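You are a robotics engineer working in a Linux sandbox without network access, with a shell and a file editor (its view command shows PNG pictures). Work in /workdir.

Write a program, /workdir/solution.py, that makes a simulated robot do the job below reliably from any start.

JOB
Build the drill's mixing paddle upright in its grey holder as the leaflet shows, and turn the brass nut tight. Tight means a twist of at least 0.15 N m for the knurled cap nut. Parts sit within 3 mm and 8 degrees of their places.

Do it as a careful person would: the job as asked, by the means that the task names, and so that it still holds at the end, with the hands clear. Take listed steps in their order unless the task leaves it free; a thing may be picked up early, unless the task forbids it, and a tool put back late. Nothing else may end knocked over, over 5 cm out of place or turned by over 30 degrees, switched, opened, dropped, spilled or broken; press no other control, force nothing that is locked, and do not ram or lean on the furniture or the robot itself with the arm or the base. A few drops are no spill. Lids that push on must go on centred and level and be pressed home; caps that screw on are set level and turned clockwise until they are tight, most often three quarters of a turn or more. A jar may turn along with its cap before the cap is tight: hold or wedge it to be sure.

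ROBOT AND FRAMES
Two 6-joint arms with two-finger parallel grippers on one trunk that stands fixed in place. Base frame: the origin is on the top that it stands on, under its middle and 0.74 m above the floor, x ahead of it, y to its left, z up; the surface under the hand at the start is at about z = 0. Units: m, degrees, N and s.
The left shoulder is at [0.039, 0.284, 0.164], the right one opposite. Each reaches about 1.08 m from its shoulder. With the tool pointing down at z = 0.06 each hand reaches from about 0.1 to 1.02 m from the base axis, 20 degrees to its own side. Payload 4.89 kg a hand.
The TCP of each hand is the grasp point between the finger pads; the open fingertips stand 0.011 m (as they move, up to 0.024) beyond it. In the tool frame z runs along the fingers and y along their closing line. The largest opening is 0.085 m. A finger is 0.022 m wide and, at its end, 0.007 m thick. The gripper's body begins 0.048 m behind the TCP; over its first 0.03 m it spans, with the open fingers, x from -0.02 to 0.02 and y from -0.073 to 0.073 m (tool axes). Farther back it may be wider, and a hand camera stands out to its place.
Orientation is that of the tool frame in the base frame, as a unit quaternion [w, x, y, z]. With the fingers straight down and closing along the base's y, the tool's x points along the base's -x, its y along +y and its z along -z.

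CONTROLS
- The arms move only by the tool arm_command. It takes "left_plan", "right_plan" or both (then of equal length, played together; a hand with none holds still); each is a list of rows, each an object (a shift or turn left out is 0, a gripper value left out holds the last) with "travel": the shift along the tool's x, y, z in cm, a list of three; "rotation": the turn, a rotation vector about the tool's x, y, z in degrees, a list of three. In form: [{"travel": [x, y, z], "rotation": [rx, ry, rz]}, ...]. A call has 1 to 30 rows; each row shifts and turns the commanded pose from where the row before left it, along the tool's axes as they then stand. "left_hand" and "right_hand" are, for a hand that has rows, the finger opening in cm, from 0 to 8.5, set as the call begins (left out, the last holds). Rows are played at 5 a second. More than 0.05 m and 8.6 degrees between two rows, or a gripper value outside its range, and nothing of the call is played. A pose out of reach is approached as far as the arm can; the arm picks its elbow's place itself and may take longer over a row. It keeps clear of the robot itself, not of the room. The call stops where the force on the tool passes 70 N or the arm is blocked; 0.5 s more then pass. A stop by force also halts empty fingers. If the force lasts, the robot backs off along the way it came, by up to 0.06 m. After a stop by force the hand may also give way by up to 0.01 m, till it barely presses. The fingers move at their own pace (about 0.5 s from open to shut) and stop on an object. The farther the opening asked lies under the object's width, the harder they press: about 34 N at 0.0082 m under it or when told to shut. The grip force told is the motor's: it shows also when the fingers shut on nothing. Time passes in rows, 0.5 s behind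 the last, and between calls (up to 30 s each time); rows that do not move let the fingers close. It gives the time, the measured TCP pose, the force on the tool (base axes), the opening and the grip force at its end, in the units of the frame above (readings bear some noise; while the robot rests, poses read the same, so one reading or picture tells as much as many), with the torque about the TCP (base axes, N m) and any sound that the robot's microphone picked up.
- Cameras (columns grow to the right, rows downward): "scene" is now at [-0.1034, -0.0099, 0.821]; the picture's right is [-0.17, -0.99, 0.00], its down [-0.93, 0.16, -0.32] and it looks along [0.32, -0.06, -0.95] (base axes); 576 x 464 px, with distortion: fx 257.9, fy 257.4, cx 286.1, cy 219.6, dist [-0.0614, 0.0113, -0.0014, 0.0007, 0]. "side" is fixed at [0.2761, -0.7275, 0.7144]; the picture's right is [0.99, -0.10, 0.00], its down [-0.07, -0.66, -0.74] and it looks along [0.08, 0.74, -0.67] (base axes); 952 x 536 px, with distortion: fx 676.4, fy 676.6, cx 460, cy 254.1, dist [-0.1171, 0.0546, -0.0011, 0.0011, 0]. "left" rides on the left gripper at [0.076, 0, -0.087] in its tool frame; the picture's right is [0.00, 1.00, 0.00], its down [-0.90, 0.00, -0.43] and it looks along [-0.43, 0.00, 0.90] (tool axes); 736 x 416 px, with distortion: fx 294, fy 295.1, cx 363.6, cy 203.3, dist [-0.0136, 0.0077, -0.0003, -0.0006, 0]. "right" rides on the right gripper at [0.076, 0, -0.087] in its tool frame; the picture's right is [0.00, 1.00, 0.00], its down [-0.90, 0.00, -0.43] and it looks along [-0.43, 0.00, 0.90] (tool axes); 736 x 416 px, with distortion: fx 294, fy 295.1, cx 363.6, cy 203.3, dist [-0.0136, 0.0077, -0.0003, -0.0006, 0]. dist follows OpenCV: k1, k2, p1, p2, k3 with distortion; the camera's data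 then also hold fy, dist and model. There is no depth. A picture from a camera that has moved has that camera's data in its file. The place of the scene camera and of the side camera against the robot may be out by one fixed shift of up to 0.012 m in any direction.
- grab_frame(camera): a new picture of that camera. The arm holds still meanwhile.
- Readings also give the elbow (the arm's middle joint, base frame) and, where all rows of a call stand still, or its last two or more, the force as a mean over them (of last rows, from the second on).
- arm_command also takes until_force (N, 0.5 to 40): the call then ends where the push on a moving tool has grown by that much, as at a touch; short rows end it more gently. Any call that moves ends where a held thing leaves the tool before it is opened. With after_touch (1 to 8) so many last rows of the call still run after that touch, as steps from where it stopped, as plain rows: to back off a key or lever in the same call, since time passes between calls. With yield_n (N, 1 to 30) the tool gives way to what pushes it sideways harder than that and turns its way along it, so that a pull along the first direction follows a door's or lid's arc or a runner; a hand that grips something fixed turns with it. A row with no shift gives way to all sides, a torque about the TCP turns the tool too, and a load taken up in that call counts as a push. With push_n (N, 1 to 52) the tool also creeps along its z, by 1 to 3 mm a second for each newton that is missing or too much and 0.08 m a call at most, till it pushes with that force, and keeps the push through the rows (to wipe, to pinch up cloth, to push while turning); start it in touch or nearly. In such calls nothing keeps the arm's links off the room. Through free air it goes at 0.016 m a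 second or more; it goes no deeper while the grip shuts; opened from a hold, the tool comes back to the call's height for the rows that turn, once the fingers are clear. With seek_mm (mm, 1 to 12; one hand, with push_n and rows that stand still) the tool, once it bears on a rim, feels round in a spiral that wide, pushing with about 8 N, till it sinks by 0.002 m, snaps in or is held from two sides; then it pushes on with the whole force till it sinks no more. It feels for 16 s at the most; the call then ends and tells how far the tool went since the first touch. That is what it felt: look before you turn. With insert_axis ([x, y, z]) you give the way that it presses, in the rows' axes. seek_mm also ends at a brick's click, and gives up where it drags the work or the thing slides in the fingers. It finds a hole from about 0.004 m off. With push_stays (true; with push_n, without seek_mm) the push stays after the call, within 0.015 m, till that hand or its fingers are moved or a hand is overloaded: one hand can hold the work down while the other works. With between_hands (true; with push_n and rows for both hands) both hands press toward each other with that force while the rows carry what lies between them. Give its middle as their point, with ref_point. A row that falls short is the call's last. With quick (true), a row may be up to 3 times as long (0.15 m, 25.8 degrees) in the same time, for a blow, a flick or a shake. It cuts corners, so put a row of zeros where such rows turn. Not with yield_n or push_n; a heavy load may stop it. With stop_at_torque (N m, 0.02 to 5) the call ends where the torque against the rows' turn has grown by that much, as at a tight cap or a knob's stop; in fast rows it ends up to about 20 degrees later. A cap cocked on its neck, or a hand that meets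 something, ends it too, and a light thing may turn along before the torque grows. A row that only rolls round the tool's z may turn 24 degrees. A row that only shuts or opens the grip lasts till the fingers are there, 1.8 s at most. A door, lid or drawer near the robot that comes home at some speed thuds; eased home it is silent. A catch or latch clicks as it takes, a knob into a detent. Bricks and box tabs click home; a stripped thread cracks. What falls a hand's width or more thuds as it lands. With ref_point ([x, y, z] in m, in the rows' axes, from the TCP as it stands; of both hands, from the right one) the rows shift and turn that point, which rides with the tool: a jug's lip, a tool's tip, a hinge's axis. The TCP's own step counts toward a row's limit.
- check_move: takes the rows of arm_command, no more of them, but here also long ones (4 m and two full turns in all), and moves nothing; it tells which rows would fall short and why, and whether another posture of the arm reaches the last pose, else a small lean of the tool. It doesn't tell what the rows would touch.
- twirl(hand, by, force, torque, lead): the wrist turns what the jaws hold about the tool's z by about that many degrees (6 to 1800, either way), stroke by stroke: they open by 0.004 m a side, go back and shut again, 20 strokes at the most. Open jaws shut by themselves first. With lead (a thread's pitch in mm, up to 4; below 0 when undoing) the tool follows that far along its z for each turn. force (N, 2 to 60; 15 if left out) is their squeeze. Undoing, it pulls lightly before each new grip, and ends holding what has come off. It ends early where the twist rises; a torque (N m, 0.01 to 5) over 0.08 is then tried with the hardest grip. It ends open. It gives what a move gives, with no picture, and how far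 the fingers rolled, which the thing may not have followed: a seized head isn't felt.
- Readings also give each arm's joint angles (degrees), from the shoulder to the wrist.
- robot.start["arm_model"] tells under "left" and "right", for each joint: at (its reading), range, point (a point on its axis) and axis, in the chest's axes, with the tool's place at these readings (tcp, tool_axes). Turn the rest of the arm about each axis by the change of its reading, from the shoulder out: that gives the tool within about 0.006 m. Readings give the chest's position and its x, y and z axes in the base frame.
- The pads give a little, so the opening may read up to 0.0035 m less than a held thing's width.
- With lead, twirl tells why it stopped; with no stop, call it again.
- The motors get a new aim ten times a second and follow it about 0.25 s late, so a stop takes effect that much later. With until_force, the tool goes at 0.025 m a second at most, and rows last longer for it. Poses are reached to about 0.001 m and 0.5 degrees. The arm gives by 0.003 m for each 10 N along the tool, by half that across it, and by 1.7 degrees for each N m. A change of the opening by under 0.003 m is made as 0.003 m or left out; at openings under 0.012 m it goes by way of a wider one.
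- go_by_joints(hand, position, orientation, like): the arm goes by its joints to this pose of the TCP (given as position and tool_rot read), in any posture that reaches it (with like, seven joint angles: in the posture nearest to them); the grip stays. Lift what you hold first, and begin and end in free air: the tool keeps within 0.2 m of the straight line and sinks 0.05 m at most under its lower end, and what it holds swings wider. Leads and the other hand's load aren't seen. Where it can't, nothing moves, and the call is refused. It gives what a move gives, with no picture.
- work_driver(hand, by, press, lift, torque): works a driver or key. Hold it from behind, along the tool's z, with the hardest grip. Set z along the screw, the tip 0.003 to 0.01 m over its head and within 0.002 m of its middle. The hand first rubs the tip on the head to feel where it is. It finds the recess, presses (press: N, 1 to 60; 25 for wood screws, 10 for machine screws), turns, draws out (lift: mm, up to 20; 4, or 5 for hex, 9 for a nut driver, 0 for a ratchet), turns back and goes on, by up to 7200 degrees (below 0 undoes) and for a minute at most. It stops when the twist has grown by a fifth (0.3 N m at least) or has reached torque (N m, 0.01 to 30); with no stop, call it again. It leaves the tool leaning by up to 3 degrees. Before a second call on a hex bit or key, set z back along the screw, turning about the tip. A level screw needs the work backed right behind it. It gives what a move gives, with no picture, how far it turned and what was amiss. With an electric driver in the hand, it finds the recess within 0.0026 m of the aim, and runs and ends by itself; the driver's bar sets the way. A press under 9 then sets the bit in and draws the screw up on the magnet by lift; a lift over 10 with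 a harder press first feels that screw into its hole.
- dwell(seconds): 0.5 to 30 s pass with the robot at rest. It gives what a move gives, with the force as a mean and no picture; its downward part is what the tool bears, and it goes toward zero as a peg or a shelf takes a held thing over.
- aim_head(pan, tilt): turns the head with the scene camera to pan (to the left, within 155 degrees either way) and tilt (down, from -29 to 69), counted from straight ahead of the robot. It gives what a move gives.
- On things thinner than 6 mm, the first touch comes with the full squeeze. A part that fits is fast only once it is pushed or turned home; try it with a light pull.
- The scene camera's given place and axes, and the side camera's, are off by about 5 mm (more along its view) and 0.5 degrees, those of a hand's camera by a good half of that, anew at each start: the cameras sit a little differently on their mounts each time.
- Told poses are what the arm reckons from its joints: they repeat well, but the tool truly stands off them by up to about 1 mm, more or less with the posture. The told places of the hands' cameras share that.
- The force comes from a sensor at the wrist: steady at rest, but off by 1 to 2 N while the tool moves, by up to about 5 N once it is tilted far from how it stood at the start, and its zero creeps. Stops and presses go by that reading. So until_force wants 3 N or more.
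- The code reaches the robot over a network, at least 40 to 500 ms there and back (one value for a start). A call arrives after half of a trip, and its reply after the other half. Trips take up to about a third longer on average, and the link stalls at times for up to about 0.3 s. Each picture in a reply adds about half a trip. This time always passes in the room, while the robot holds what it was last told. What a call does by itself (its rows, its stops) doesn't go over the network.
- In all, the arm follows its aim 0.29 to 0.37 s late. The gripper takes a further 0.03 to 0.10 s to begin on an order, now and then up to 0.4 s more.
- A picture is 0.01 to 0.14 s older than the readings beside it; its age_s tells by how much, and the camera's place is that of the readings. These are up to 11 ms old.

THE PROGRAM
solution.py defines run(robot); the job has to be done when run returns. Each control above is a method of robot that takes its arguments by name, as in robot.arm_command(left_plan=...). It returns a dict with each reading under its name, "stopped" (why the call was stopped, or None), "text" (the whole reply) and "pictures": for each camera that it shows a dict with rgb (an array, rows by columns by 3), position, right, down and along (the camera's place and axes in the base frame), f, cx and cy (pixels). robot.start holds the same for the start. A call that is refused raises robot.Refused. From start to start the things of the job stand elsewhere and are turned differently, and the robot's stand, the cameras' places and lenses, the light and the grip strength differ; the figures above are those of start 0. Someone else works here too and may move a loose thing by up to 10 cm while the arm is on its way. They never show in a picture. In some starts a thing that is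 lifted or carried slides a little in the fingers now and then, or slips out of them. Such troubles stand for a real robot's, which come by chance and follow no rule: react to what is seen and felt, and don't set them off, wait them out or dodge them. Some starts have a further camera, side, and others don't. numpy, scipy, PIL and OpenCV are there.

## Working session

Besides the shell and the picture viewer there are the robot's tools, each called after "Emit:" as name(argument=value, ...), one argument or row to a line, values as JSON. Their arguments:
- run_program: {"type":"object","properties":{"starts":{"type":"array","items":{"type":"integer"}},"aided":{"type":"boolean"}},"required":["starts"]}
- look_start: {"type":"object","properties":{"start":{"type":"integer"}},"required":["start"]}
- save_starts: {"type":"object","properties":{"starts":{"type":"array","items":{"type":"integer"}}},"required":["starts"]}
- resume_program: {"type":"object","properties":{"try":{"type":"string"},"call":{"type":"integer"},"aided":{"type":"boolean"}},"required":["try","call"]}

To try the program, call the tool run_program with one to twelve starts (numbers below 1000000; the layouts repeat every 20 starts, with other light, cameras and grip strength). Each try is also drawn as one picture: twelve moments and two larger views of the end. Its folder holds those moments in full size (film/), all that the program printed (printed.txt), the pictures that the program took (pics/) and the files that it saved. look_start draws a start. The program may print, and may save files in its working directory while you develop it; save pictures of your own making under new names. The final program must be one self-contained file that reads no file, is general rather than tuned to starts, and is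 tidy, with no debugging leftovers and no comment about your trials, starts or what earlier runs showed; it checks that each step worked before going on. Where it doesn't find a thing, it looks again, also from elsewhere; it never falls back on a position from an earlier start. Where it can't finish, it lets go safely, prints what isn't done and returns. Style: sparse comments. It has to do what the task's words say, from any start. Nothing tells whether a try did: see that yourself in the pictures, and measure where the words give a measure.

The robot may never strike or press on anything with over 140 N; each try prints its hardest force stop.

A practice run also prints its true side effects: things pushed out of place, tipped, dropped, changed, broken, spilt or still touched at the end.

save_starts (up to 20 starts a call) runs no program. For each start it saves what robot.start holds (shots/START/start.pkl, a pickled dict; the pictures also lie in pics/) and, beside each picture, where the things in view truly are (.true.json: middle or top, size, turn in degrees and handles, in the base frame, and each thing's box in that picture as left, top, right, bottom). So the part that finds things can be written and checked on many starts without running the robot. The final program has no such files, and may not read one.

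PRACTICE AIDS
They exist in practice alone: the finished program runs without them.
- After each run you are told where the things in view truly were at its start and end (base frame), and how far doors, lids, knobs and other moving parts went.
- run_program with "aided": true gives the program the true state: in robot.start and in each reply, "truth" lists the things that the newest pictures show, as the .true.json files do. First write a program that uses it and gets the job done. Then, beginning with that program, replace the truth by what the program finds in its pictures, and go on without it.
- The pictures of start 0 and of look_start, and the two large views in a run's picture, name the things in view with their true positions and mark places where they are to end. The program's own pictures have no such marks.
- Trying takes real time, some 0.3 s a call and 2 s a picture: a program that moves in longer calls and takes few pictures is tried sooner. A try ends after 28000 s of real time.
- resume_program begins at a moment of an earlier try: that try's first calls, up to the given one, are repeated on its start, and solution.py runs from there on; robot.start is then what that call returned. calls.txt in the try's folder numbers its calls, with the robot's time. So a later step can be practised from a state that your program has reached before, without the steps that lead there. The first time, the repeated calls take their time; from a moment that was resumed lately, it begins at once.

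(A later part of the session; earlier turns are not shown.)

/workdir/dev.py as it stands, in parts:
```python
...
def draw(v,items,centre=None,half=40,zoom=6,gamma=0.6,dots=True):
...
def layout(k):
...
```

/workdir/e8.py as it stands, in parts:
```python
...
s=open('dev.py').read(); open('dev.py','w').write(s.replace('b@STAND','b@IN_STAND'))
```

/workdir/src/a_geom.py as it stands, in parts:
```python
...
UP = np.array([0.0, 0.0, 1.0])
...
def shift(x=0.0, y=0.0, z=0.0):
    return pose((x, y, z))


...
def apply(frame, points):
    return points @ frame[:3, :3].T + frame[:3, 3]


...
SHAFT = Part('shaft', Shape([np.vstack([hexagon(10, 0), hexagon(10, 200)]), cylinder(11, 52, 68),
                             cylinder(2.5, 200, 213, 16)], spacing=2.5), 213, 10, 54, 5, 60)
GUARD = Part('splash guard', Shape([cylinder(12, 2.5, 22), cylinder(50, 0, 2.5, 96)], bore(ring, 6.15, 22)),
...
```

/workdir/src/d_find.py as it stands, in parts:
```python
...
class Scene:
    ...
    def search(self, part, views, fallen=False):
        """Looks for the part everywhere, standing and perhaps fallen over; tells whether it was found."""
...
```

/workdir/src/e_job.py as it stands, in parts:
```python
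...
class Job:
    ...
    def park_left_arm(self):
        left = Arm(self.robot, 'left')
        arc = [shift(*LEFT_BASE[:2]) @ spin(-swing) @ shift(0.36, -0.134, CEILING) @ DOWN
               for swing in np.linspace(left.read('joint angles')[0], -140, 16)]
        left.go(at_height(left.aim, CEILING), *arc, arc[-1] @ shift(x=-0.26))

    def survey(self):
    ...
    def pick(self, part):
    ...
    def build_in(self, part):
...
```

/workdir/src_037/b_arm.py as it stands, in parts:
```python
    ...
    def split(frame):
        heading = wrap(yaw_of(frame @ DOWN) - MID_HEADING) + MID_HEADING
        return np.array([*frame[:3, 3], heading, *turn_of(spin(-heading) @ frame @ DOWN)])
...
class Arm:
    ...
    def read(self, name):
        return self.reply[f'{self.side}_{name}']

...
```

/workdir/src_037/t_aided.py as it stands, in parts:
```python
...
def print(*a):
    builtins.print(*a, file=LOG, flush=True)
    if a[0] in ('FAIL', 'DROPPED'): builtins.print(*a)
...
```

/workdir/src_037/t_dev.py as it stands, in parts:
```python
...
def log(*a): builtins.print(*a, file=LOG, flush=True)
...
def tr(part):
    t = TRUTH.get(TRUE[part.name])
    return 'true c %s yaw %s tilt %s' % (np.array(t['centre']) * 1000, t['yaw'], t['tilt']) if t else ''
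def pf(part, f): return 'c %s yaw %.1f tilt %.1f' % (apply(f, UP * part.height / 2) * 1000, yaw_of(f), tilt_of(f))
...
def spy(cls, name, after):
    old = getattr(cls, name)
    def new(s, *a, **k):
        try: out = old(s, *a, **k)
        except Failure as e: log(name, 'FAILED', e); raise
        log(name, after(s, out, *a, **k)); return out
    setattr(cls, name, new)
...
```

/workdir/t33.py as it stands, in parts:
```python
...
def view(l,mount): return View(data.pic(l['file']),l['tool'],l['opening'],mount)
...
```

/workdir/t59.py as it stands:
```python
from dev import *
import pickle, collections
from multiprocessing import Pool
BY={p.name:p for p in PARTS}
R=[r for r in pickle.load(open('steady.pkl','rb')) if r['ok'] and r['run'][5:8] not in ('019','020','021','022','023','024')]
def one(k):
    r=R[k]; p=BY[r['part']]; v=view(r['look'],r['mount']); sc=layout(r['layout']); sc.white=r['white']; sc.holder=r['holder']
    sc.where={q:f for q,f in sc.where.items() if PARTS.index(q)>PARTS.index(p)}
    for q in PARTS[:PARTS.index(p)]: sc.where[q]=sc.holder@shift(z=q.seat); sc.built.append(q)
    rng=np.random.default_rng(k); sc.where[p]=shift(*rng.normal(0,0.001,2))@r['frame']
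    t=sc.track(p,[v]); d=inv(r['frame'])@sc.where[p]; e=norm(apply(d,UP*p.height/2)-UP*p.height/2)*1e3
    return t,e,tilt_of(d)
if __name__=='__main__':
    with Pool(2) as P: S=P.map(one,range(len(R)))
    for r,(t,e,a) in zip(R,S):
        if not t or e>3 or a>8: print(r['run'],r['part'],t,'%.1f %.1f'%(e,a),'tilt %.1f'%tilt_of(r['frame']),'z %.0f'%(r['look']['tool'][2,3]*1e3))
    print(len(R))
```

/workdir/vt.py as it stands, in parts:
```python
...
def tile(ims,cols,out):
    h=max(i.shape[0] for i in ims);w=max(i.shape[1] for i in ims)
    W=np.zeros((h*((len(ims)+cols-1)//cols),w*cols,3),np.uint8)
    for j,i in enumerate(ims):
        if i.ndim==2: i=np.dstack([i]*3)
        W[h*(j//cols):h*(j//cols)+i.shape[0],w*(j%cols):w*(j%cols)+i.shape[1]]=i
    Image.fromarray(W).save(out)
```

```bash
cd /workdir && cat > t60.py <<'E'
from t59 import *
ims=[]
for k,r in enumerate(R):
    if (r['run'],r['part']) in (('runs/017_start17','cap nut'),('runs/018_start27','short spacer'),('runs/033_start188','shaft'),('runs/034_start165','cap nut')):
        p=BY[r['part']]; v=view(r['look'],r['mount']); print(r['run'],r['part'],r['frame'][:3,3]*1e3,one(k), layout(r['layout']).where[p][:3,3]*1e3)
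        ims.append(draw(v,[(p.shape,r['frame'])],centre=apply(r['frame'],UP*p.height/2),half=45,zoom=2.6,gamma=0.9))
tile(ims,4,'v/a.png')
E
python3 t60.py
```

```text
runs/017_start17 cap nut [151.8 -25.8   8. ] (np.True_, np.float64(0.03190219284164505), np.float64(0.00012030637115905081)) [152. -26.   8.]
runs/017_start17 cap nut [152.4 -25.4   8. ] (np.True_, np.float64(0.2591142566128915), np.float64(0.00014058258740161155)) [152. -26.   8.]
runs/017_start17 cap nut [152.4 -25.4   8. ] (np.True_, np.float64(0.366413398953113), np.float64(0.000149112490016292)) [152. -26.   8.]
runs/017_start17 cap nut [152.5 -25.4   8. ] (np.True_, np.float64(0.08031776033587397), np.float64(0.00011902719259507426)) [152. -26.   8.]
runs/017_start17 cap nut [152.4 -25.4   8. ] (np.True_, np.float64(0.528765464695697), np.float64(0.00013301070037705946)) [152. -26.   8.]
runs/017_start17 cap nut [152.4 -25.4   8. ] (np.True_, np.float64(0.1154346880138281), np.float64(0.00013596730648498718)) [152. -26.   8.]
runs/017_start17 cap nut [152.2 -25.5   8. ] (np.True_, np.float64(0.06982464796554812), np.float64(0.00013073056118441672)) [152. -26.   8.]
runs/017_start17 cap nut [152.3 -25.5   8. ] (np.True_, np.float64(0.09565167112771131), np.float64(0.00010665338201915972)) [152. -26.   8.]
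runs/017_start17 cap nut [152.3 -25.6   8. ] (np.True_, np.float64(0.33417202954676306), np.float64(0.0001252692818033401)) [152. -26.   8.]
runs/017_start17 cap nut [152.4 -25.4   8. ] (np.True_, np.float64(0.32539038586386987), np.float64(0.00012327793750067505)) [152. -26.   8.]
runs/017_start17 cap nut [152.5 -25.4   8. ] (np.True_, np.float64(0.641864286931069), np.float64(0.0001268651331685408)) [152. -26.   8.]
runs/017_start17 cap nut [152.5 -25.3   8. ] (np.True_, np.float64(0.11742669409106882), np.float64(0.00018520985522244417)) [152. -26.   8.]
runs/017_start17 cap nut [152.4 -25.4   8. ] (np.True_, np.float64(0.574257883084835), np.float64(0.0001538001600327456)) [152. -26.   8.]
runs/017_start17 cap nut [152.5 -25.4   8. ] (np.True_, np.float64(0.05696127999283254), np.float64(0.0001558248007977804)) [152. -26.   8.]
runs/017_start17 cap nut [152.4 -25.4   8. ] (np.True_, np.float64(0.30607072358936926), np.float64(0.00015133484081669512)) [152. -26.   8.]
runs/017_start17 cap nut [152.4 -25.4   8. ] (np.True_, np.float64(0.04078544645956372), np.float64(0.00021136545694363037)) [152. -26.   8.]
runs/017_start17 cap nut [151.9 -25.8   8. ] (np.True_, np.float64(0.0339205030744224), np.float64(0.00012421746401159657)) [152. -26.   8.]
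runs/017_start17 cap nut [152.3 -25.3   8. ] (np.True_, np.float64(0.22453815650628936), np.float64(0.00016423995500760807)) [152. -26.   8.]
runs/017_start17 cap nut [152.3 -25.4   8. ] (np.True_, np.float64(0.6159576728186321), np.float64(0.00013302987980476092)) [152. -26.   8.]
runs/017_start17 cap nut [152.4 -25.3   8. ] (np.True_, np.float64(0.06825601216439503), np.float64(0.0001179506137050711)) [152. -26.   8.]
runs/017_start17 cap nut [152.4 -25.4   8. ] (np.True_, np.float64(0.37893473116812687), np.float64(0.0001373222654481491)) [152. -26.   8.]
runs/017_start17 cap nut [152.4 -25.3   8. ] (np.True_, np.float64(0.04153468975518318), np.float64(0.00016380665914513163)) [152. -26.   8.]
runs/017_start17 cap nut [152.4 -25.4   8. ] (np.True_, np.float64(0.4582833093397315), np.float64(0.0001462347528904962)) [152. -26.   8.]
runs/017_start17 cap nut [152.5 -25.4   8. ] (np.True_, np.float64(0.206920187240049), np.float64(0.00020878039066163985)) [152. -26.   8.]
runs/017_start17 cap nut [152.4 -25.6   8. ] (np.True_, np.float64(0.3294345634281214), np.float64(0.0001328187537739437)) [152. -26.   8.]
runs/017_start17 cap nut [152.5 -25.4   8. ] (np.True_, np.float64(0.0642529063583717), np.float64(0.00022233550961907607)) [152. -26.   8.]
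runs/017_start17 cap nut [152.3 -25.5   8. ] (np.False_, np.float64(2.925268469502529), np.float64(0.0)) [152. -26.   8.]
runs/017_start17 cap nut [152.4 -25.3   8. ] (np.True_, np.float64(0.08302579134047924), np.float64(0.0001445249911798058)) [152. -26.   8.]
runs/017_start17 cap nut [152.1 -25.5   8. ] (np.True_, np.float64(0.2994581253976702), np.float64(0.00011494596561832885)) [152. -26.   8.]
runs/017_start17 cap nut [152.4 -25.3   8. ] (np.True_, np.float64(0.23725416583652073), np.float64(0.00015330884133740621)) [152. -26.   8.]
runs/017_start17 cap nut [152.4 -25.3   8. ] (np.True_, np.float64(0.448614093483843), np.float64(0.0001457704430852979)) [152. -26.   8.]
runs/017_start17 cap nut [152.5 -25.3   8. ] (np.True_, np.float64(0.07726657730548385), np.float64(0.00012447832375777859)) [152. -26.   8.]
runs/017_start17 cap nut [151.7 -25.6   8. ] (np.True_, np.float64(0.04145049822606267), np.float64(0.0001227535309622956)) [152. -26.   8.]
runs/017_start17 cap nut [152.1 -25.4   8. ] (np.True_, np.float64(0.10613305527551806), np.float64(0.0001612796270534416)) [152. -26.   8.]
runs/017_start17 cap nut [152.  -25.5   8. ] (np.True_, np.float64(0.25400252009805896), np.float64(0.0001492419778049313)) [152. -26.   8.]
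runs/017_start17 cap nut [152.2 -25.3   8. ] (np.True_, np.float64(0.27077587148147886), np.float64(0.0001107769249714798)) [152. -26.   8.]
runs/017_start17 cap nut [152.2 -25.3   8. ] (np.True_, np.float64(0.5961540431409483), np.float64(0.00011159967919010542)) [152. -26.   8.]
runs/017_start17 cap nut [152.3 -25.3   8. ] (np.True_, np.float64(0.10011518431783839), np.float64(0.00014920778440477266)) [152. -26.   8.]
runs/017_start17 cap nut [152.2 -25.5   8. ] (np.True_, np.float64(0.15999452816971566), np.float64(0.0001364970199737388)) [152. -26.   8.]
runs/017_start17 cap nut [152.4 -25.3   8. ] (np.True_, np.float64(0.11911713106816973), np.float64(0.00010278668828869762)) [152. -26.   8.]
runs/017_start17 cap nut [152.4 -25.4   8. ] (np.True_, np.float64(0.34123932684132235), np.float64(0.00013650770007390568)) [152. -26.   8.]
runs/017_start17 cap nut [152.5 -25.4   8. ] (np.True_, np.float64(0.1622312797307455), np.float64(0.00013838772760524254)) [152. -26.   8.]
runs/017_start17 cap nut [152.4 -25.5   8. ] (np.True_, np.float64(0.5737139170964572), np.float64(0.00013493945822876007)) [152. -26.   8.]
runs/017_start17 cap nut [152.4 -25.5   8. ] (np.True_, np.float64(0.13859673552919027), np.float64(0.00017836923284448867)) [152. -26.   8.]
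runs/017_start17 cap nut [152.3 -25.4   8. ] (np.True_, np.float64(0.5274027570682385), np.float64(0.00013953127386776712)) [152. -26.   8.]
runs/017_start17 cap nut [152.4 -25.4   8. ] (np.True_, np.float64(0.04410729884651212), np.float64(0.0001512987115061755)) [152. -26.   8.]
runs/017_start17 cap nut [152.2 -25.5   8. ] (np.True_, np.float64(0.7197533733070328), np.float64(0.00013682238798264505)) [152. -26.   8.]
runs/017_start17 cap nut [152.4 -25.3   8. ] (np.True_, np.float64(0.19498362317164653), np.float64(0.00015876058119988364)) [152. -26.   8.]
runs/017_start17 cap nut [151.7 -25.5   8. ] (np.True_, np.float64(0.04417048283714849), np.float64(0.0001406447943831146)) [152. -26.   8.]
runs/017_start17 cap nut [152.5 -25.5   8. ] (np.True_, np.float64(0.08194820207334737), np.float64(0.00018838046822839847)) [152. -26.   8.]
runs/017_start17 cap nut [152.4 -25.5   8. ] (np.True_, np.float64(0.46153742651774016), np.float64(0.00013836402273275918)) [152. -26.   8.]
runs/017_start17 cap nut [152.5 -25.4   8. ] (np.True_, np.float64(0.18208473947028414), np.float64(0.00014404758037379672)) [152. -26.   8.]
runs/017_start17 cap nut [152.3 -25.4   8. ] (np.True_, np.float64(0.7151653383477611), np.float64(0.0001336421681776109)) [152. -26.   8.]
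runs/017_start17 cap nut [152.3 -25.4   8. ] (np.True_, np.float64(0.07833110298869665), np.float64(0.00015188534783366488)) [152. -26.   8.]
runs/017_start17 cap nut [152.1 -25.5   8. ] (np.True_, np.float64(0.3040088320862933), np.float64(0.00014463338840461917)) [152. -26.   8.]
runs/017_start17 cap nut [152.3 -25.4   8. ] (np.True_, np.float64(0.29536891652863034), np.float64(0.00012769554240924603)) [152. -26.   8.]
runs/017_start17 cap nut [152.3 -25.4   8. ] (np.True_, np.float64(0.4819068796392771), np.float64(0.00012479998126538368)) [152. -26.   8.]
runs/017_start17 cap nut [152.3 -25.2   8. ] (np.True_, np.float64(0.17595157440866382), np.float64(0.00019933923474842188)) [152. -26.   8.]
runs/017_start17 cap nut [152.1 -25.2   8. ] (np.True_, np.float64(0.13425961861351615), np.float64(0.00013332817492834692)) [152. -26.   8.]
runs/017_start17 cap nut [152.3 -25.2   8. ] (np.True_, np.float64(0.19016744850414974), np.float64(0.0001781074963535644)) [152. -26.   8.]
runs/017_start17 cap nut [152.3 -25.4   8. ] (np.True_, np.float64(0.26304825697049816), np.float64(0.0001260263605247434)) [152. -26.   8.]
runs/017_start17 cap nut [152.5 -25.3   8. ] (np.True_, np.float64(0.03627249862632227), np.float64(0.0001952903407230407)) [152. -26.   8.]
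runs/017_start17 cap nut [152.4 -25.5   8. ] (np.True_, np.float64(0.7362698266316091), np.float64(0.00015626390267175092)) [152. -26.   8.]
runs/017_start17 cap nut [152.4 -25.3   8. ] (np.True_, np.float64(0.22657331360809824), np.float64(0.00021408448661390408)) [152. -26.   8.]
runs/017_start17 cap nut [152. -26.   8.] (np.True_, np.float64(0.011978561703770364), np.float64(0.00013086988232417817)) [152. -26.   8.]
runs/017_start17 cap nut [152.2 -25.2   8. ] (np.True_, np.float64(0.19604305756121415), np.float64(0.0001505694637462739)) [152. -26.   8.]
runs/017_start17 cap nut [152.2 -25.3   8. ] (np.True_, np.float64(0.28879706758651946), np.float64(0.0001380211648976961)) [152. -26.   8.]
runs/017_start17 cap nut [152.2 -25.4   8. ] (np.True_, np.float64(0.17358097073025613), np.float64(0.00012483210143096003)) [152. -26.   8.]
runs/017_start17 cap nut [152.2 -25.6   8. ] (np.True_, np.float64(0.30861546562335357), np.float64(0.0001358144302154873)) [152. -26.   8.]
runs/017_start17 cap nut [152.3 -25.5   8. ] (np.True_, np.float64(0.26991571614421245), np.float64(0.00017856528344467962)) [152. -26.   8.]
runs/017_start17 cap nut [152.4 -25.4   8. ] (np.True_, np.float64(0.4276869047844141), np.float64(0.0001164924004667079)) [152. -26.   8.]
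runs/017_start17 cap nut [152.4 -25.2   8. ] (np.True_, np.float64(0.15255365859476164), np.float64(0.00017695372816812122)) [152. -26.   8.]
runs/017_start17 cap nut [152.2 -25.3   8. ] (np.True_, np.float64(0.5709610962203944), np.float64(0.00013008215864497542)) [152. -26.   8.]
runs/017_start17 cap nut [152.4 -25.3   8. ] (np.True_, np.float64(0.2534388858659447), np.float64(0.0002284622342578314)) [152. -26.   8.]
runs/017_start17 cap nut [152.5 -25.5   8. ] (np.True_, np.float64(0.3489343288802814), np.float64(0.00015210115889126709)) [152. -26.   8.]
runs/017_start17 cap nut [152.4 -25.4   8. ] (np.True_, np.float64(0.13257081835538767), np.float64(0.00019611349772969444)) [152. -26.   8.]
runs/017_start17 cap nut [152.2 -25.5   8. ] (np.True_, np.float64(0.4560332962601237), np.float64(0.00012460708639906422)) [152. -26.   8.]
runs/017_start17 cap nut [152.3 -25.4   8. ] (np.True_, np.float64(0.07247122499171361), np.float64(0.00013788642630196152)) [152. -26.   8.]
runs/017_start17 cap nut [152.3 -25.5   8. ] (np.True_, np.float64(0.2828004526290181), np.float64(0.00011527209004850463)) [152. -26.   8.]
runs/017_start17 cap nut [152.3 -25.3   8. ] (np.True_, np.float64(0.03424368086980743), np.float64(0.00014676465829162975)) [152. -26.   8.]
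runs/018_start27 short spacer [164.3 145.6   8. ] (np.True_, np.float64(0.050854677624640826), np.float64(2.1121193543184415e-05)) [165. 145.   8.]
runs/018_start27 short spacer [164.  144.9   8. ] (np.False_, np.float64(2.535277773448669), np.float64(0.0)) [165. 145.   8.]
runs/033_start188 shaft [225.4 -29.7   8. ] (True, np.float64(0.33864044212813665), np.float64(0.5849247731799065)) [225. -30.   8.]
runs/033_start188 shaft [225.5 -29.7   8. ] (True, np.float64(4.644993646384432), np.float64(0.6046876078757855)) [225. -30.   8.]
runs/034_start165 cap nut [93.5 17.5  8. ] (np.True_, np.float64(0.06505230313168404), np.float64(0.0001270861502315545)) [93. 17.  8.]
runs/034_start165 cap nut [93.8 17.5  8. ] (np.True_, np.float64(2.1703272057776433), np.float64(10.33909755687109)) [93. 17.  8.]
```

View /workdir/v/a.png

```text
read_image /workdir/v/a.png failed: ret.returncode=1, ret.stderr=b'convert: the picture is 936x5148 pixels; each side may be at most 4096\n'
```

```bash
cd /workdir && cat > src/t_slide.py <<'E'

def slide_run(s):
    s.park_left_arm(); s.survey()
    slide = np.random.default_rng(int(s.scene.holder[0, 3] * 1e6)).uniform(0.012, 0.046); pick = Job.pick
    def once(s, part):
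        Job.pick = pick; SHAFT.bite -= slide
        try: pick(s, part)
        finally: SHAFT.bite += slide
        s.in_hand = s.in_hand @ shift(z=slide); print('slide %.1f' % (slide * 1000))
    Job.pick = once
    s.build_in(SHAFT)
Job.run = slide_run
spy(Job, 'gauge_shaft', lambda s, o, a: '%s | %s' % (pf(SHAFT, s.arm.tool @ s.in_hand), tr(SHAFT)))
E
./mk.sh src/t_dev.py src/t_slide.py; (python3 t36.py > t36.new 2>&1 &) 
```

```text
1469 solution.py
```

Emit:
run_program(
  starts=[217,2,5,108,13,16,244],
  aided=true,
)

```text
start 217: the program ran to its end; ended at 80 s after 51 calls; force stops 0; side effects: none; picture: runs/040_start217/film.png
truly, at the start (base frame, m): paddle holder middle [0.214, -0.171, 0.019], turned 58.0 degrees; paddle shaft middle [0.225, -0.03, 0.114], turned -90.0 degrees; splash guard middle [0.247, 0.236, 0.017], turned -5.0 degrees; long spacer middle [0.299, 0.015, 0.023], turned -169.0 degrees; six-blade turbine middle [0.067, 0.26, 0.012], turned -56.0 degrees; short spacer middle [0.165, 0.045, 0.018], turned -90.0 degrees; three-blade propeller middle [0.105, 0.077, 0.02], turned -70.0 degrees; knurled cap nut middle [0.152, -0.026, 0.017], turned -63.0 degrees; paddle leaflet middle [0.432, 0.029, 0.133], turned -87.0 degrees
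truly, at the end (base frame, m): paddle holder middle [0.214, -0.171, 0.019], turned 58.0 degrees; paddle shaft middle [0.214, -0.171, 0.111], turned -123.0 degrees; splash guard middle [0.247, 0.236, 0.017], turned -5.0 degrees; long spacer middle [0.299, 0.015, 0.023], turned -169.0 degrees; six-blade turbine middle [0.067, 0.26, 0.012], turned -56.0 degrees; short spacer middle [0.165, 0.045, 0.018], turned -90.0 degrees; three-blade propeller middle [0.105, 0.077, 0.02], turned -70.0 degrees; knurled cap nut middle [0.152, -0.026, 0.017], turned -63.0 degrees; paddle parts board middle [0.17, 0.075, 0.02], turned -90.0 degrees; paddle leaflet middle [0.432, 0.029, 0.133], turned -87.0 degrees
slide 23.7
The paddle is built and its nut is tight.

start 2: the program ran to its end; ended at 80 s after 51 calls; force stops 0; side effects: none; picture: runs/040_start2/film.png
truly, at the start (base frame, m): paddle holder middle [0.147, -0.213, 0.019], turned 17.0 degrees; paddle shaft middle [0.225, -0.03, 0.114], turned -90.0 degrees; splash guard middle [0.21, 0.15, 0.019], turned -90.0 degrees; long spacer middle [0.26, 0.017, 0.031], turned -177.0 degrees; six-blade turbine middle [0.079, 0.264, 0.012], turned 177.0 degrees; short spacer middle [0.145, -0.015, 0.018], turned 106.0 degrees; three-blade propeller middle [0.105, 0.077, 0.02], turned -70.0 degrees; knurled cap nut middle [0.128, -0.094, 0.009], turned -45.0 degrees; paddle leaflet middle [0.452, 0.061, 0.133], turned -84.0 degrees
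truly, at the end (base frame, m): paddle holder middle [0.147, -0.213, 0.019], turned 17.0 degrees; paddle shaft middle [0.147, -0.213, 0.111], turned -103.0 degrees; splash guard middle [0.21, 0.15, 0.019], turned -90.0 degrees; long spacer middle [0.26, 0.017, 0.031], turned -176.0 degrees; six-blade turbine middle [0.079, 0.264, 0.012], turned 177.0 degrees; short spacer middle [0.145, -0.015, 0.018], turned 106.0 degrees; three-blade propeller middle [0.105, 0.077, 0.02], turned -70.0 degrees; knurled cap nut middle [0.128, -0.094, 0.009], turned -45.0 degrees; paddle parts board middle [0.17, 0.075, 0.02], turned -90.0 degrees
slide 19.8
The paddle is built and its nut is tight.

start 5: the program ran to its end; ended at 86 s after 58 calls; force stops 0; side effects: none; picture: runs/040_start5/film.png
truly, at the start (base frame, m): paddle holder middle [0.145, -0.183, 0.019], turned 19.0 degrees; paddle shaft middle [0.225, -0.03, 0.114], turned -90.0 degrees; splash guard middle [0.254, 0.143, 0.019], turned 93.0 degrees; long spacer middle [0.248, 0.02, 0.031], turned -54.0 degrees; six-blade turbine middle [0.066, 0.27, 0.012], turned 133.0 degrees; short spacer middle [0.111, -0.102, 0.01], turned 163.0 degrees; three-blade propeller middle [0.131, 0.07, 0.02], turned 100.0 degrees; knurled cap nut middle [0.093, 0.017, 0.017], turned -18.0 degrees; paddle leaflet middle [0.459, 0.066, 0.133], turned -97.0 degrees
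truly, at the end (base frame, m): paddle holder middle [0.145, -0.183, 0.019], turned 19.0 degrees; paddle shaft middle [0.145, -0.183, 0.111], turned -100.0 degrees; splash guard middle [0.254, 0.143, 0.019], turned 93.0 degrees; long spacer middle [0.248, 0.02, 0.031], turned -54.0 degrees; six-blade turbine middle [0.066, 0.27, 0.012], turned 133.0 degrees; short spacer middle [0.111, -0.102, 0.01], turned 163.0 degrees; three-blade propeller middle [0.131, 0.07, 0.02], turned 100.0 degrees; knurled cap nut middle [0.093, 0.017, 0.017], turned -18.0 degrees; paddle parts board middle [0.17, 0.075, 0.02], turned -90.0 degrees
shaft: the fingers missed the shaft
The paddle is built and its nut is tight.

start 108: the program ran to its end; ended at 89 s after 53 calls; force stops 0; side effects: none; picture: runs/040_start108/film.png
truly, at the start (base frame, m): paddle holder middle [0.19, -0.189, 0.019], turned 100.0 degrees; paddle shaft middle [0.225, -0.03, 0.114], turned -90.0 degrees; splash guard middle [0.21, 0.268, 0.011], turned 2.0 degrees; long spacer middle [0.23, 0.045, 0.031], turned -90.0 degrees; six-blade turbine middle [0.057, 0.154, 0.017], turned 161.0 degrees; short spacer middle [0.167, -0.013, 0.018], turned -91.0 degrees; three-blade propeller middle [0.105, 0.077, 0.02], turned -70.0 degrees; knurled cap nut middle [0.14, 0.023, 0.017], turned 5.0 degrees; paddle leaflet middle [0.454, 0.023, 0.133], turned -95.0 degrees
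truly, at the end (base frame, m): paddle holder middle [0.19, -0.189, 0.019], turned 100.0 degrees; paddle shaft middle [0.19, -0.189, 0.111], turned -80.0 degrees; splash guard middle [0.21, 0.268, 0.011], turned 2.0 degrees; long spacer middle [0.23, 0.045, 0.031], turned -90.0 degrees; six-blade turbine middle [0.057, 0.154, 0.017], turned 161.0 degrees; short spacer middle [0.167, -0.013, 0.018], turned -91.0 degrees; three-blade propeller middle [0.105, 0.077, 0.02], turned -70.0 degrees; knurled cap nut middle [0.14, 0.023, 0.017], turned 5.0 degrees; paddle parts board middle [0.17, 0.075, 0.02], turned -90.0 degrees; paddle leaflet middle [0.454, 0.023, 0.133], turned -95.0 degrees
slide 25.8
The paddle is built and its nut is tight.

start 13: the program ran to its end; ended at 73 s after 52 calls; force stops 0; side effects: none; picture: runs/040_start13/film.png
truly, at the start (base frame, m): paddle holder middle [0.161, -0.178, 0.019], turned -9.0 degrees; paddle shaft middle [0.225, -0.03, 0.114], turned -90.0 degrees; splash guard middle [0.165, 0.178, 0.019], turned -90.0 degrees; long spacer middle [0.243, 0.012, 0.031], turned 133.0 degrees; six-blade turbine middle [0.054, 0.257, 0.012], turned -166.0 degrees; short spacer middle [0.165, 0.045, 0.018], turned -90.0 degrees; three-blade propeller middle [0.105, 0.077, 0.02], turned -70.0 degrees; knurled cap nut middle [0.155, -0.024, 0.017], turned -81.0 degrees; paddle leaflet middle [0.41, 0.053, 0.133], turned -88.0 degrees
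truly, at the end (base frame, m): paddle holder middle [0.161, -0.178, 0.019], turned -9.0 degrees; paddle shaft middle [0.161, -0.178, 0.111], turned -69.0 degrees; splash guard middle [0.165, 0.178, 0.019], turned -90.0 degrees; long spacer middle [0.243, 0.012, 0.031], turned 133.0 degrees; six-blade turbine middle [0.054, 0.257, 0.012], turned -166.0 degrees; short spacer middle [0.165, 0.045, 0.018], turned -90.0 degrees; three-blade propeller middle [0.105, 0.077, 0.02], turned -70.0 degrees; knurled cap nut middle [0.155, -0.024, 0.017], turned -82.0 degrees; paddle parts board middle [0.17, 0.075, 0.02], turned -90.0 degrees; paddle leaflet middle [0.41, 0.053, 0.133], turned -88.0 degrees
slide 27.3
The paddle is built and its nut is tight.

start 16: the program ran to its end; ended at 76 s after 53 calls; force stops 0; side effects: none; picture: runs/040_start16/film.png
truly, at the start (base frame, m): paddle holder middle [0.167, -0.164, 0.019], turned 10.0 degrees; paddle shaft middle [0.225, -0.03, 0.114], turned -90.0 degrees; splash guard middle [0.221, 0.223, 0.018], turned -107.0 degrees; long spacer middle [0.23, 0.045, 0.031], turned -90.0 degrees; six-blade turbine middle [0.09, 0.224, 0.018], turned -50.0 degrees; short spacer middle [0.08, -0.136, 0.01], turned -82.0 degrees; three-blade propeller middle [0.105, 0.077, 0.02], turned -70.0 degrees; knurled cap nut middle [0.149, -0.031, 0.017], turned -69.0 degrees; paddle leaflet middle [0.411, 0.091, 0.133], turned -89.0 degrees
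truly, at the end (base frame, m): paddle holder middle [0.167, -0.164, 0.019], turned 10.0 degrees; paddle shaft middle [0.167, -0.164, 0.111], turned -110.0 degrees; splash guard middle [0.221, 0.223, 0.018], turned -107.0 degrees; long spacer middle [0.23, 0.045, 0.031], turned -90.0 degrees; six-blade turbine middle [0.09, 0.224, 0.018], turned -50.0 degrees; short spacer middle [0.08, -0.136, 0.01], turned -82.0 degrees; three-blade propeller middle [0.105, 0.077, 0.02], turned -70.0 degrees; knurled cap nut middle [0.149, -0.031, 0.017], turned -69.0 degrees; paddle parts board middle [0.17, 0.075, 0.02], turned -90.0 degrees; paddle leaflet middle [0.411, 0.091, 0.133], turned -89.0 degrees
slide 17.5
The paddle is built and its nut is tight.

start 244: the program ran to its end; ended at 78 s after 51 calls; force stops 0; side effects: none; picture: runs/040_start244/film.png
truly, at the start (base frame, m): paddle holder middle [0.179, -0.195, 0.019], turned -72.0 degrees; paddle shaft middle [0.225, -0.03, 0.114], turned -90.0 degrees; splash guard middle [0.203, 0.212, 0.019], turned 146.0 degrees; long spacer middle [0.23, 0.045, 0.031], turned -90.0 degrees; six-blade turbine middle [0.041, 0.177, 0.012], turned -147.0 degrees; short spacer middle [0.105, 0.015, 0.018], turned -174.0 degrees; three-blade propeller middle [0.177, 0.086, 0.02], turned 104.0 degrees; knurled cap nut middle [0.171, 0.002, 0.017], turned 100.0 degrees; paddle leaflet middle [0.456, 0.052, 0.133], turned -102.0 degrees
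truly, at the end (base frame, m): paddle holder middle [0.179, -0.195, 0.019], turned -72.0 degrees; paddle shaft middle [0.178, -0.195, 0.111], turned -72.0 degrees; splash guard middle [0.203, 0.212, 0.019], turned 146.0 degrees; long spacer middle [0.23, 0.045, 0.031], turned -90.0 degrees; six-blade turbine middle [0.041, 0.177, 0.012], turned -147.0 degrees; short spacer middle [0.105, 0.015, 0.018], turned -174.0 degrees; three-blade propeller middle [0.177, 0.086, 0.02], turned 104.0 degrees; knurled cap nut middle [0.171, 0.002, 0.017], turned 100.0 degrees; paddle parts board middle [0.17, 0.075, 0.02], turned -90.0 degrees
slide 21.7
The paddle is built and its nut is tight.
```

```bash
cd /workdir && grep -h "^gauge_shaft\|^check_grip" runs/040_start{217,2,108,13,16,244}/log.txt | cut -c1-140; sed -n '/^plan_pick/,$p' runs/040_start217/log.txt | tail -22 | cut -c1-210; grep -B3 -A3 "fingers missed" runs/040_start5/log.txt | cut -c1-170; cat t36.new | wc -l
```

```text
check_grip c [243.2 -76.5 180.4] yaw 57.7 tilt 0.3 | true c [243. -77. 182.] yaw -123.0 tilt 0
check_grip c [ 212.7 -171.8  169. ] yaw 57.7 tilt 0.3 | true c [ 212. -172.  171.] yaw -123.0 tilt 0
check_grip c [ 223.8 -154.5  163.1] yaw 57.7 tilt 0.2 | true c [ 224. -155.  163.] yaw -123.0 tilt 0
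gauge_shaft c [ 223.8 -154.5  163.1] yaw 57.7 tilt 0.2 | true c [ 224. -155.  163.] yaw -123.0 tilt 0
check_grip c [ 143.2 -115.7  203. ] yaw 77.1 tilt 0.4 | true c [ 144. -115.  204.] yaw -103.0 tilt 0
check_grip c [ 146.4 -214.9  168.9] yaw 77.1 tilt 0.1 | true c [ 147. -215.  169.] yaw -103.0 tilt 0
check_grip c [ 165.2 -208.9  163.3] yaw 77.2 tilt 0.1 | true c [ 166. -208.  163.] yaw -103.0 tilt 0
gauge_shaft c [ 165.2 -208.9  163.3] yaw 77.2 tilt 0.1 | true c [ 166. -208.  163.] yaw -103.0 tilt 0
check_grip c [149.  -97.1 196. ] yaw 99.7 tilt 0.7 | true c [149. -98. 197.] yaw -80.0 tilt 1
check_grip c [ 190.4 -189.1  169.4] yaw 99.7 tilt 0.1 | true c [ 190. -190.  171.] yaw -80.0 tilt 0
check_grip c [ 187.7 -168.3  163.5] yaw 99.7 tilt 0.3 | true c [ 188. -169.  163.] yaw -80.0 tilt 0
gauge_shaft c [ 187.7 -168.3  163.5] yaw 99.7 tilt 0.3 | true c [ 188. -169.  163.] yaw -80.0 tilt 0
check_grip c [ 241.7 -120.9  195.7] yaw 111.0 tilt 0.7 | true c [ 242. -120.  196.] yaw -69.0 tilt 1
check_grip c [ 161.1 -178.7  168.7] yaw 111.0 tilt 0.5 | true c [ 161. -178.  169.] yaw -69.0 tilt 1
check_grip c [ 180.8 -181.4  163.7] yaw 111.0 tilt 0.9 | true c [ 181. -180.  164.] yaw -69.0 tilt 1
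gauge_shaft c [ 180.8 -181.4  163.7] yaw 111.0 tilt 0.9 | true c [ 181. -180.  164.] yaw -69.0 tilt 1
check_grip c [178.  -63.4 199.5] yaw 70.1 tilt 0.2 | true c [176. -66. 206.] yaw -109.0 tilt 0
check_grip c [ 167.9 -163.5  169.3] yaw 69.5 tilt 0.2 | true c [ 165. -165.  175.] yaw -110.0 tilt 0
check_grip c [ 186.1 -160.3  163.3] yaw 69.7 tilt 0.5 | true c [ 185. -161.  163.] yaw -110.0 tilt 1
gauge_shaft c [ 186.1 -160.3  163.3] yaw 69.7 tilt 0.5 | true c [ 185. -161.  163.] yaw -110.0 tilt 1
check_grip c [ 262.6 -142.1  200.5] yaw 107.3 tilt 0.8 | true c [ 262. -142.  201.] yaw -73.0 tilt 1
check_grip c [ 177.8 -196.3  168.9] yaw 107.3 tilt 0.5 | true c [ 177. -196.  170.] yaw -73.0 tilt 0
check_grip c [ 184.8 -215.4  163.5] yaw 107.3 tilt 0.1 | true c [ 184. -215.  163.] yaw -73.0 tilt 0
gauge_shaft c [ 184.8 -215.4  163.5] yaw 107.3 tilt 0.1 | true c [ 184. -215.  163.] yaw -73.0 tilt 0
   #39 look 9
  held support 0.61 steady shift [-0.2  0.3 -0.1] turn [0.1 0.2 0. ]
check_grip c [ 212.7 -171.8  169. ] yaw 57.7 tilt 0.3 | true c [ 212. -172.  171.] yaw -123.0 tilt 0
   #40 t65   [ 223.6 -155.8  289.4] tilt 0.6 yaw 27.7 F [-1.0, -0.4, -1.9] M [0.06, -0.16, 0.0] op 0.0056 
   #41 t67  {'until_force': 4} [ 223.8 -155.5  261.8] tilt 0.6 yaw 27.7 F [0.0, -0.4, -0.9] M [0.06, -0.01, 0.01] op 0.0056 stopped in row 9 (right hand): the force on the tool changed by as much as was asked; 
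   #42 t69   [ 223.7 -155.3  281.4] tilt 0.6 yaw 27.7 F [-0.6, -0.4, -2.3] M [0.07, -0.09, -0.01] op 0.0056 
   #43 look 10
  held support 0.64 steady shift [ 1.1 -0.5  0. ] turn [0.  0.1 0. ]
check_grip c [ 223.8 -154.5  163.1] yaw 57.7 tilt 0.2 | true c [ 224. -155.  163.] yaw -123.0 tilt 0
gauge_shaft c [ 223.8 -154.5  163.1] yaw 57.7 tilt 0.2 | true c [ 224. -155.  163.] yaw -123.0 tilt 0
   #44 t70   [ 214.2 -171.7  277.1] tilt 0.5 yaw 27.7 F [0.0, 0.6, -1.8] M [-0.07, -0.02, 0.01] op 0.0056 
   #45 t74  {'until_force': 4} [ 214.5 -171.2  230. ] tilt 0.5 yaw 27.7 F [-0.6, -0.2, -1.6] M [0.04, -0.07, 0.01] op 0.0056 stopped in row 13 (right hand): the force on the tool changed by as much as was asked
   #46 t75  {'right_hand': 2.4} [ 214.5 -171.2  229.7] tilt 0.5 yaw 27.7 F [-0.3, 0.0, 0.1] M [0.02, -0.03, 0.02] op 0.0241 
   #47 t76   [ 214.5 -171.1  249.3] tilt 0.5 yaw 27.7 F [-0.3, -0.3, -0.8] M [0.05, -0.04, 0.01] op 0.0241 
   #48 t78   [ 214.2 -171.3  299.5] tilt 0.6 yaw 27.7 F [-0.5, -0.4, -0.6] M [0.06, -0.09, 0.0] op 0.0241 
   #50 t80  {'right_hand': 8.5} [ 169.7 -194.6  275. ] tilt 0.3 yaw 27.7 F [-0.5, 0.4, 0.6] M [-0.05, -0.08, 0.02] op 0.0851 
   #51 look 11
  margin fit_built shaft 0.62
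fit_built shaft c [ 214.3 -171.   110.9] yaw 59.8 tilt 0.1 | true c [ 214. -171.  111.] yaw -123.0 tilt 0
  margin track_holder stack1 0.67
track_holder True [ 214.5 -170.9    0. ] tilt 0.0 yaw 57.7 | [0.214, -0.171, 0.019]
PRINT The paddle is built and its nut is tight.
   #29 t53  {'right_hand': 0} [225.8 -30.3 232.4] tilt 0.0 yaw 59.7 F [0.0, 0.3, 0.5] M [-0.03, 0.04, -0.01] op 0.0055 
   #30 t54  {'right_hand': 2.6} [225.7 -30.3 232.3] tilt 0.0 yaw 59.7 F [-0.5, -0.1, -0.1] M [0.02, -0.06, 0.0] op 0.0261 
   #31 t56   [224.6 -28.8 315.9] tilt 0.4 yaw 59.7 F [0.2, 0.1, -1.0] M [-0.02, 0.04, -0.02] op 0.0261 
PRINT shaft: the fingers missed the shaft
   #32 t57   [224.6 -28.8 315.8] tilt 0.5 yaw 59.7 F [0.1, 0.1, -1.0] M [-0.02, 0.02, -0.03] op 0.0261 
plan_pick == shaft lean 0 z 182.5
   #34 t58  {'right_hand': 2.6} [224.4 -28.8 299.9] tilt 0.5 yaw 59.7 F [0.0, -0.3, 0.3] M [0.03, 0.01, -0.01] op 0.0261 
40
```

```bash
cd /workdir && cat > t61.py <<'E'
import glob,re,collections
S=collections.defaultdict(list)
for f in sorted(glob.glob('runs/03[3-7]_start*/log.txt'))+sorted(glob.glob('runs/040_start*/log.txt')):
    part=None
    for l in open(f):
        if l.startswith('plan_pick =='): part=l.split('== ')[1].split(' lean')[0]+' (040)'*('040' in f)
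        m=re.search(r"'right_hand': 0\}.* op (\S+)",l)
        if m: S[part].append(round(float(m[1])*1000,1))
for p in S: s=sorted(S[p]); print(p,len(s),s[:6],s[len(s)//2],s[-4:])
E
python3 t61.py; grep -A4 "'right_hand': 0" runs/040_start217/log.txt | cut -c1-150
```

```text
shaft 59 [9.9, 9.9, 9.9, 9.9, 9.9, 9.9] 10.0 [11.1, 11.1, 11.1, 11.5]
splash guard 53 [23.0, 23.0, 23.1, 23.1, 23.1, 23.2] 23.7 [24.1, 24.1, 24.1, 24.1]
long spacer 53 [17.1, 17.2, 17.2, 17.3, 17.5, 17.5] 17.8 [18.1, 18.1, 18.1, 18.2]
turbine 55 [0.0, 0.0, 20.3, 20.3, 20.3, 20.3] 20.5 [20.9, 20.9, 20.9, 21.2]
short spacer 54 [0.0, 17.2, 17.5, 17.5, 17.5, 17.5] 17.8 [18.1, 18.1, 18.1, 18.1]
propeller 55 [0.0, 0.0, 20.3, 20.3, 20.3, 20.3] 20.7 [20.9, 20.9, 20.9, 20.9]
cap nut 60 [0.0, 25.1, 25.2, 25.2, 25.2, 25.2] 25.6 [26.0, 26.1, 26.1, 26.1]
shaft (040) 8 [5.5, 9.9, 9.9, 10.0, 10.0, 10.0] 10.0 [10.0, 10.0, 10.0, 10.1]
   #29 t54  {'right_hand': 0} [224.5 -29.7 215.1] tilt 0.3 yaw 59.8 F [-0.6, 0.4, 0.8] M [-0.07, -0.06, 0.0] op 0.01 
   #30 t56   [224.4 -30.1 260.1] tilt 0.4 yaw 59.8 F [-0.4, -0.3, -2.0] M [0.04, -0.08, 0.0] op 0.0056 
   #31 t58   [224.3 -30.3 300.6] tilt 0.4 yaw 59.8 F [-0.2, 0.1, -2.1] M [-0.01, -0.02, -0.01] op 0.0056 
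PRINT slide 23.7
   #34 t60   [243.  -77.1 300.7] tilt 0.2 yaw 27.7 F [-0.6, -0.3, -2.5] M [0.05, -0.09, -0.01] op 0.0056 
```

```bash
cd /workdir && sed -i 's/spacing=2.5), 213, 10, 54, 5, 60)/spacing=2.5), 213, 10, 60, 5, 60)/' src/a_geom.py && grep -n "213, 10, 60" src/a_geom.py; while pgrep -f t36.py >/dev/null; do sleep 5; done; python3 - <<'E'
import re
new=open('t36.new').read().split('\n'); old={l.split()[0]:l for l in open('t36.out').read().split('\n') if l.strip()}
print(len(new))
for l in new:
    if not l.strip(): continue
    parts=l.split('|')[-1].split(); 
    good=[float(p.split('/')[0]) for p in parts[:6]] if 'FAIL' not in l else [0]
    bad=[float(p.split('/')[1]) for p in parts[:6] if '/' in p] if 'FAIL' not in l else []
    if min(good)<0.45 or (bad and max(bad)>0.36) or not l.endswith('1 1'): print(l[:4],l.split('|')[-1],'   OLD',old.get(l.split()[0],'|').split('|')[-1])
E
```

```text
205:                             cylinder(2.5, 200, 213, 16)], spacing=2.5), 213, 10, 60, 5, 60)
91
237   0.65 0.55 0.44 0.58 0.60 0.64 lab 1 1    OLD  0.65 0.53/0.21 0.43 0.60 0.61 0.60 lab 1 1
```

```bash
cd /workdir && ./mk.sh src/t_dev.py
```

```text
1456 solution.py
```

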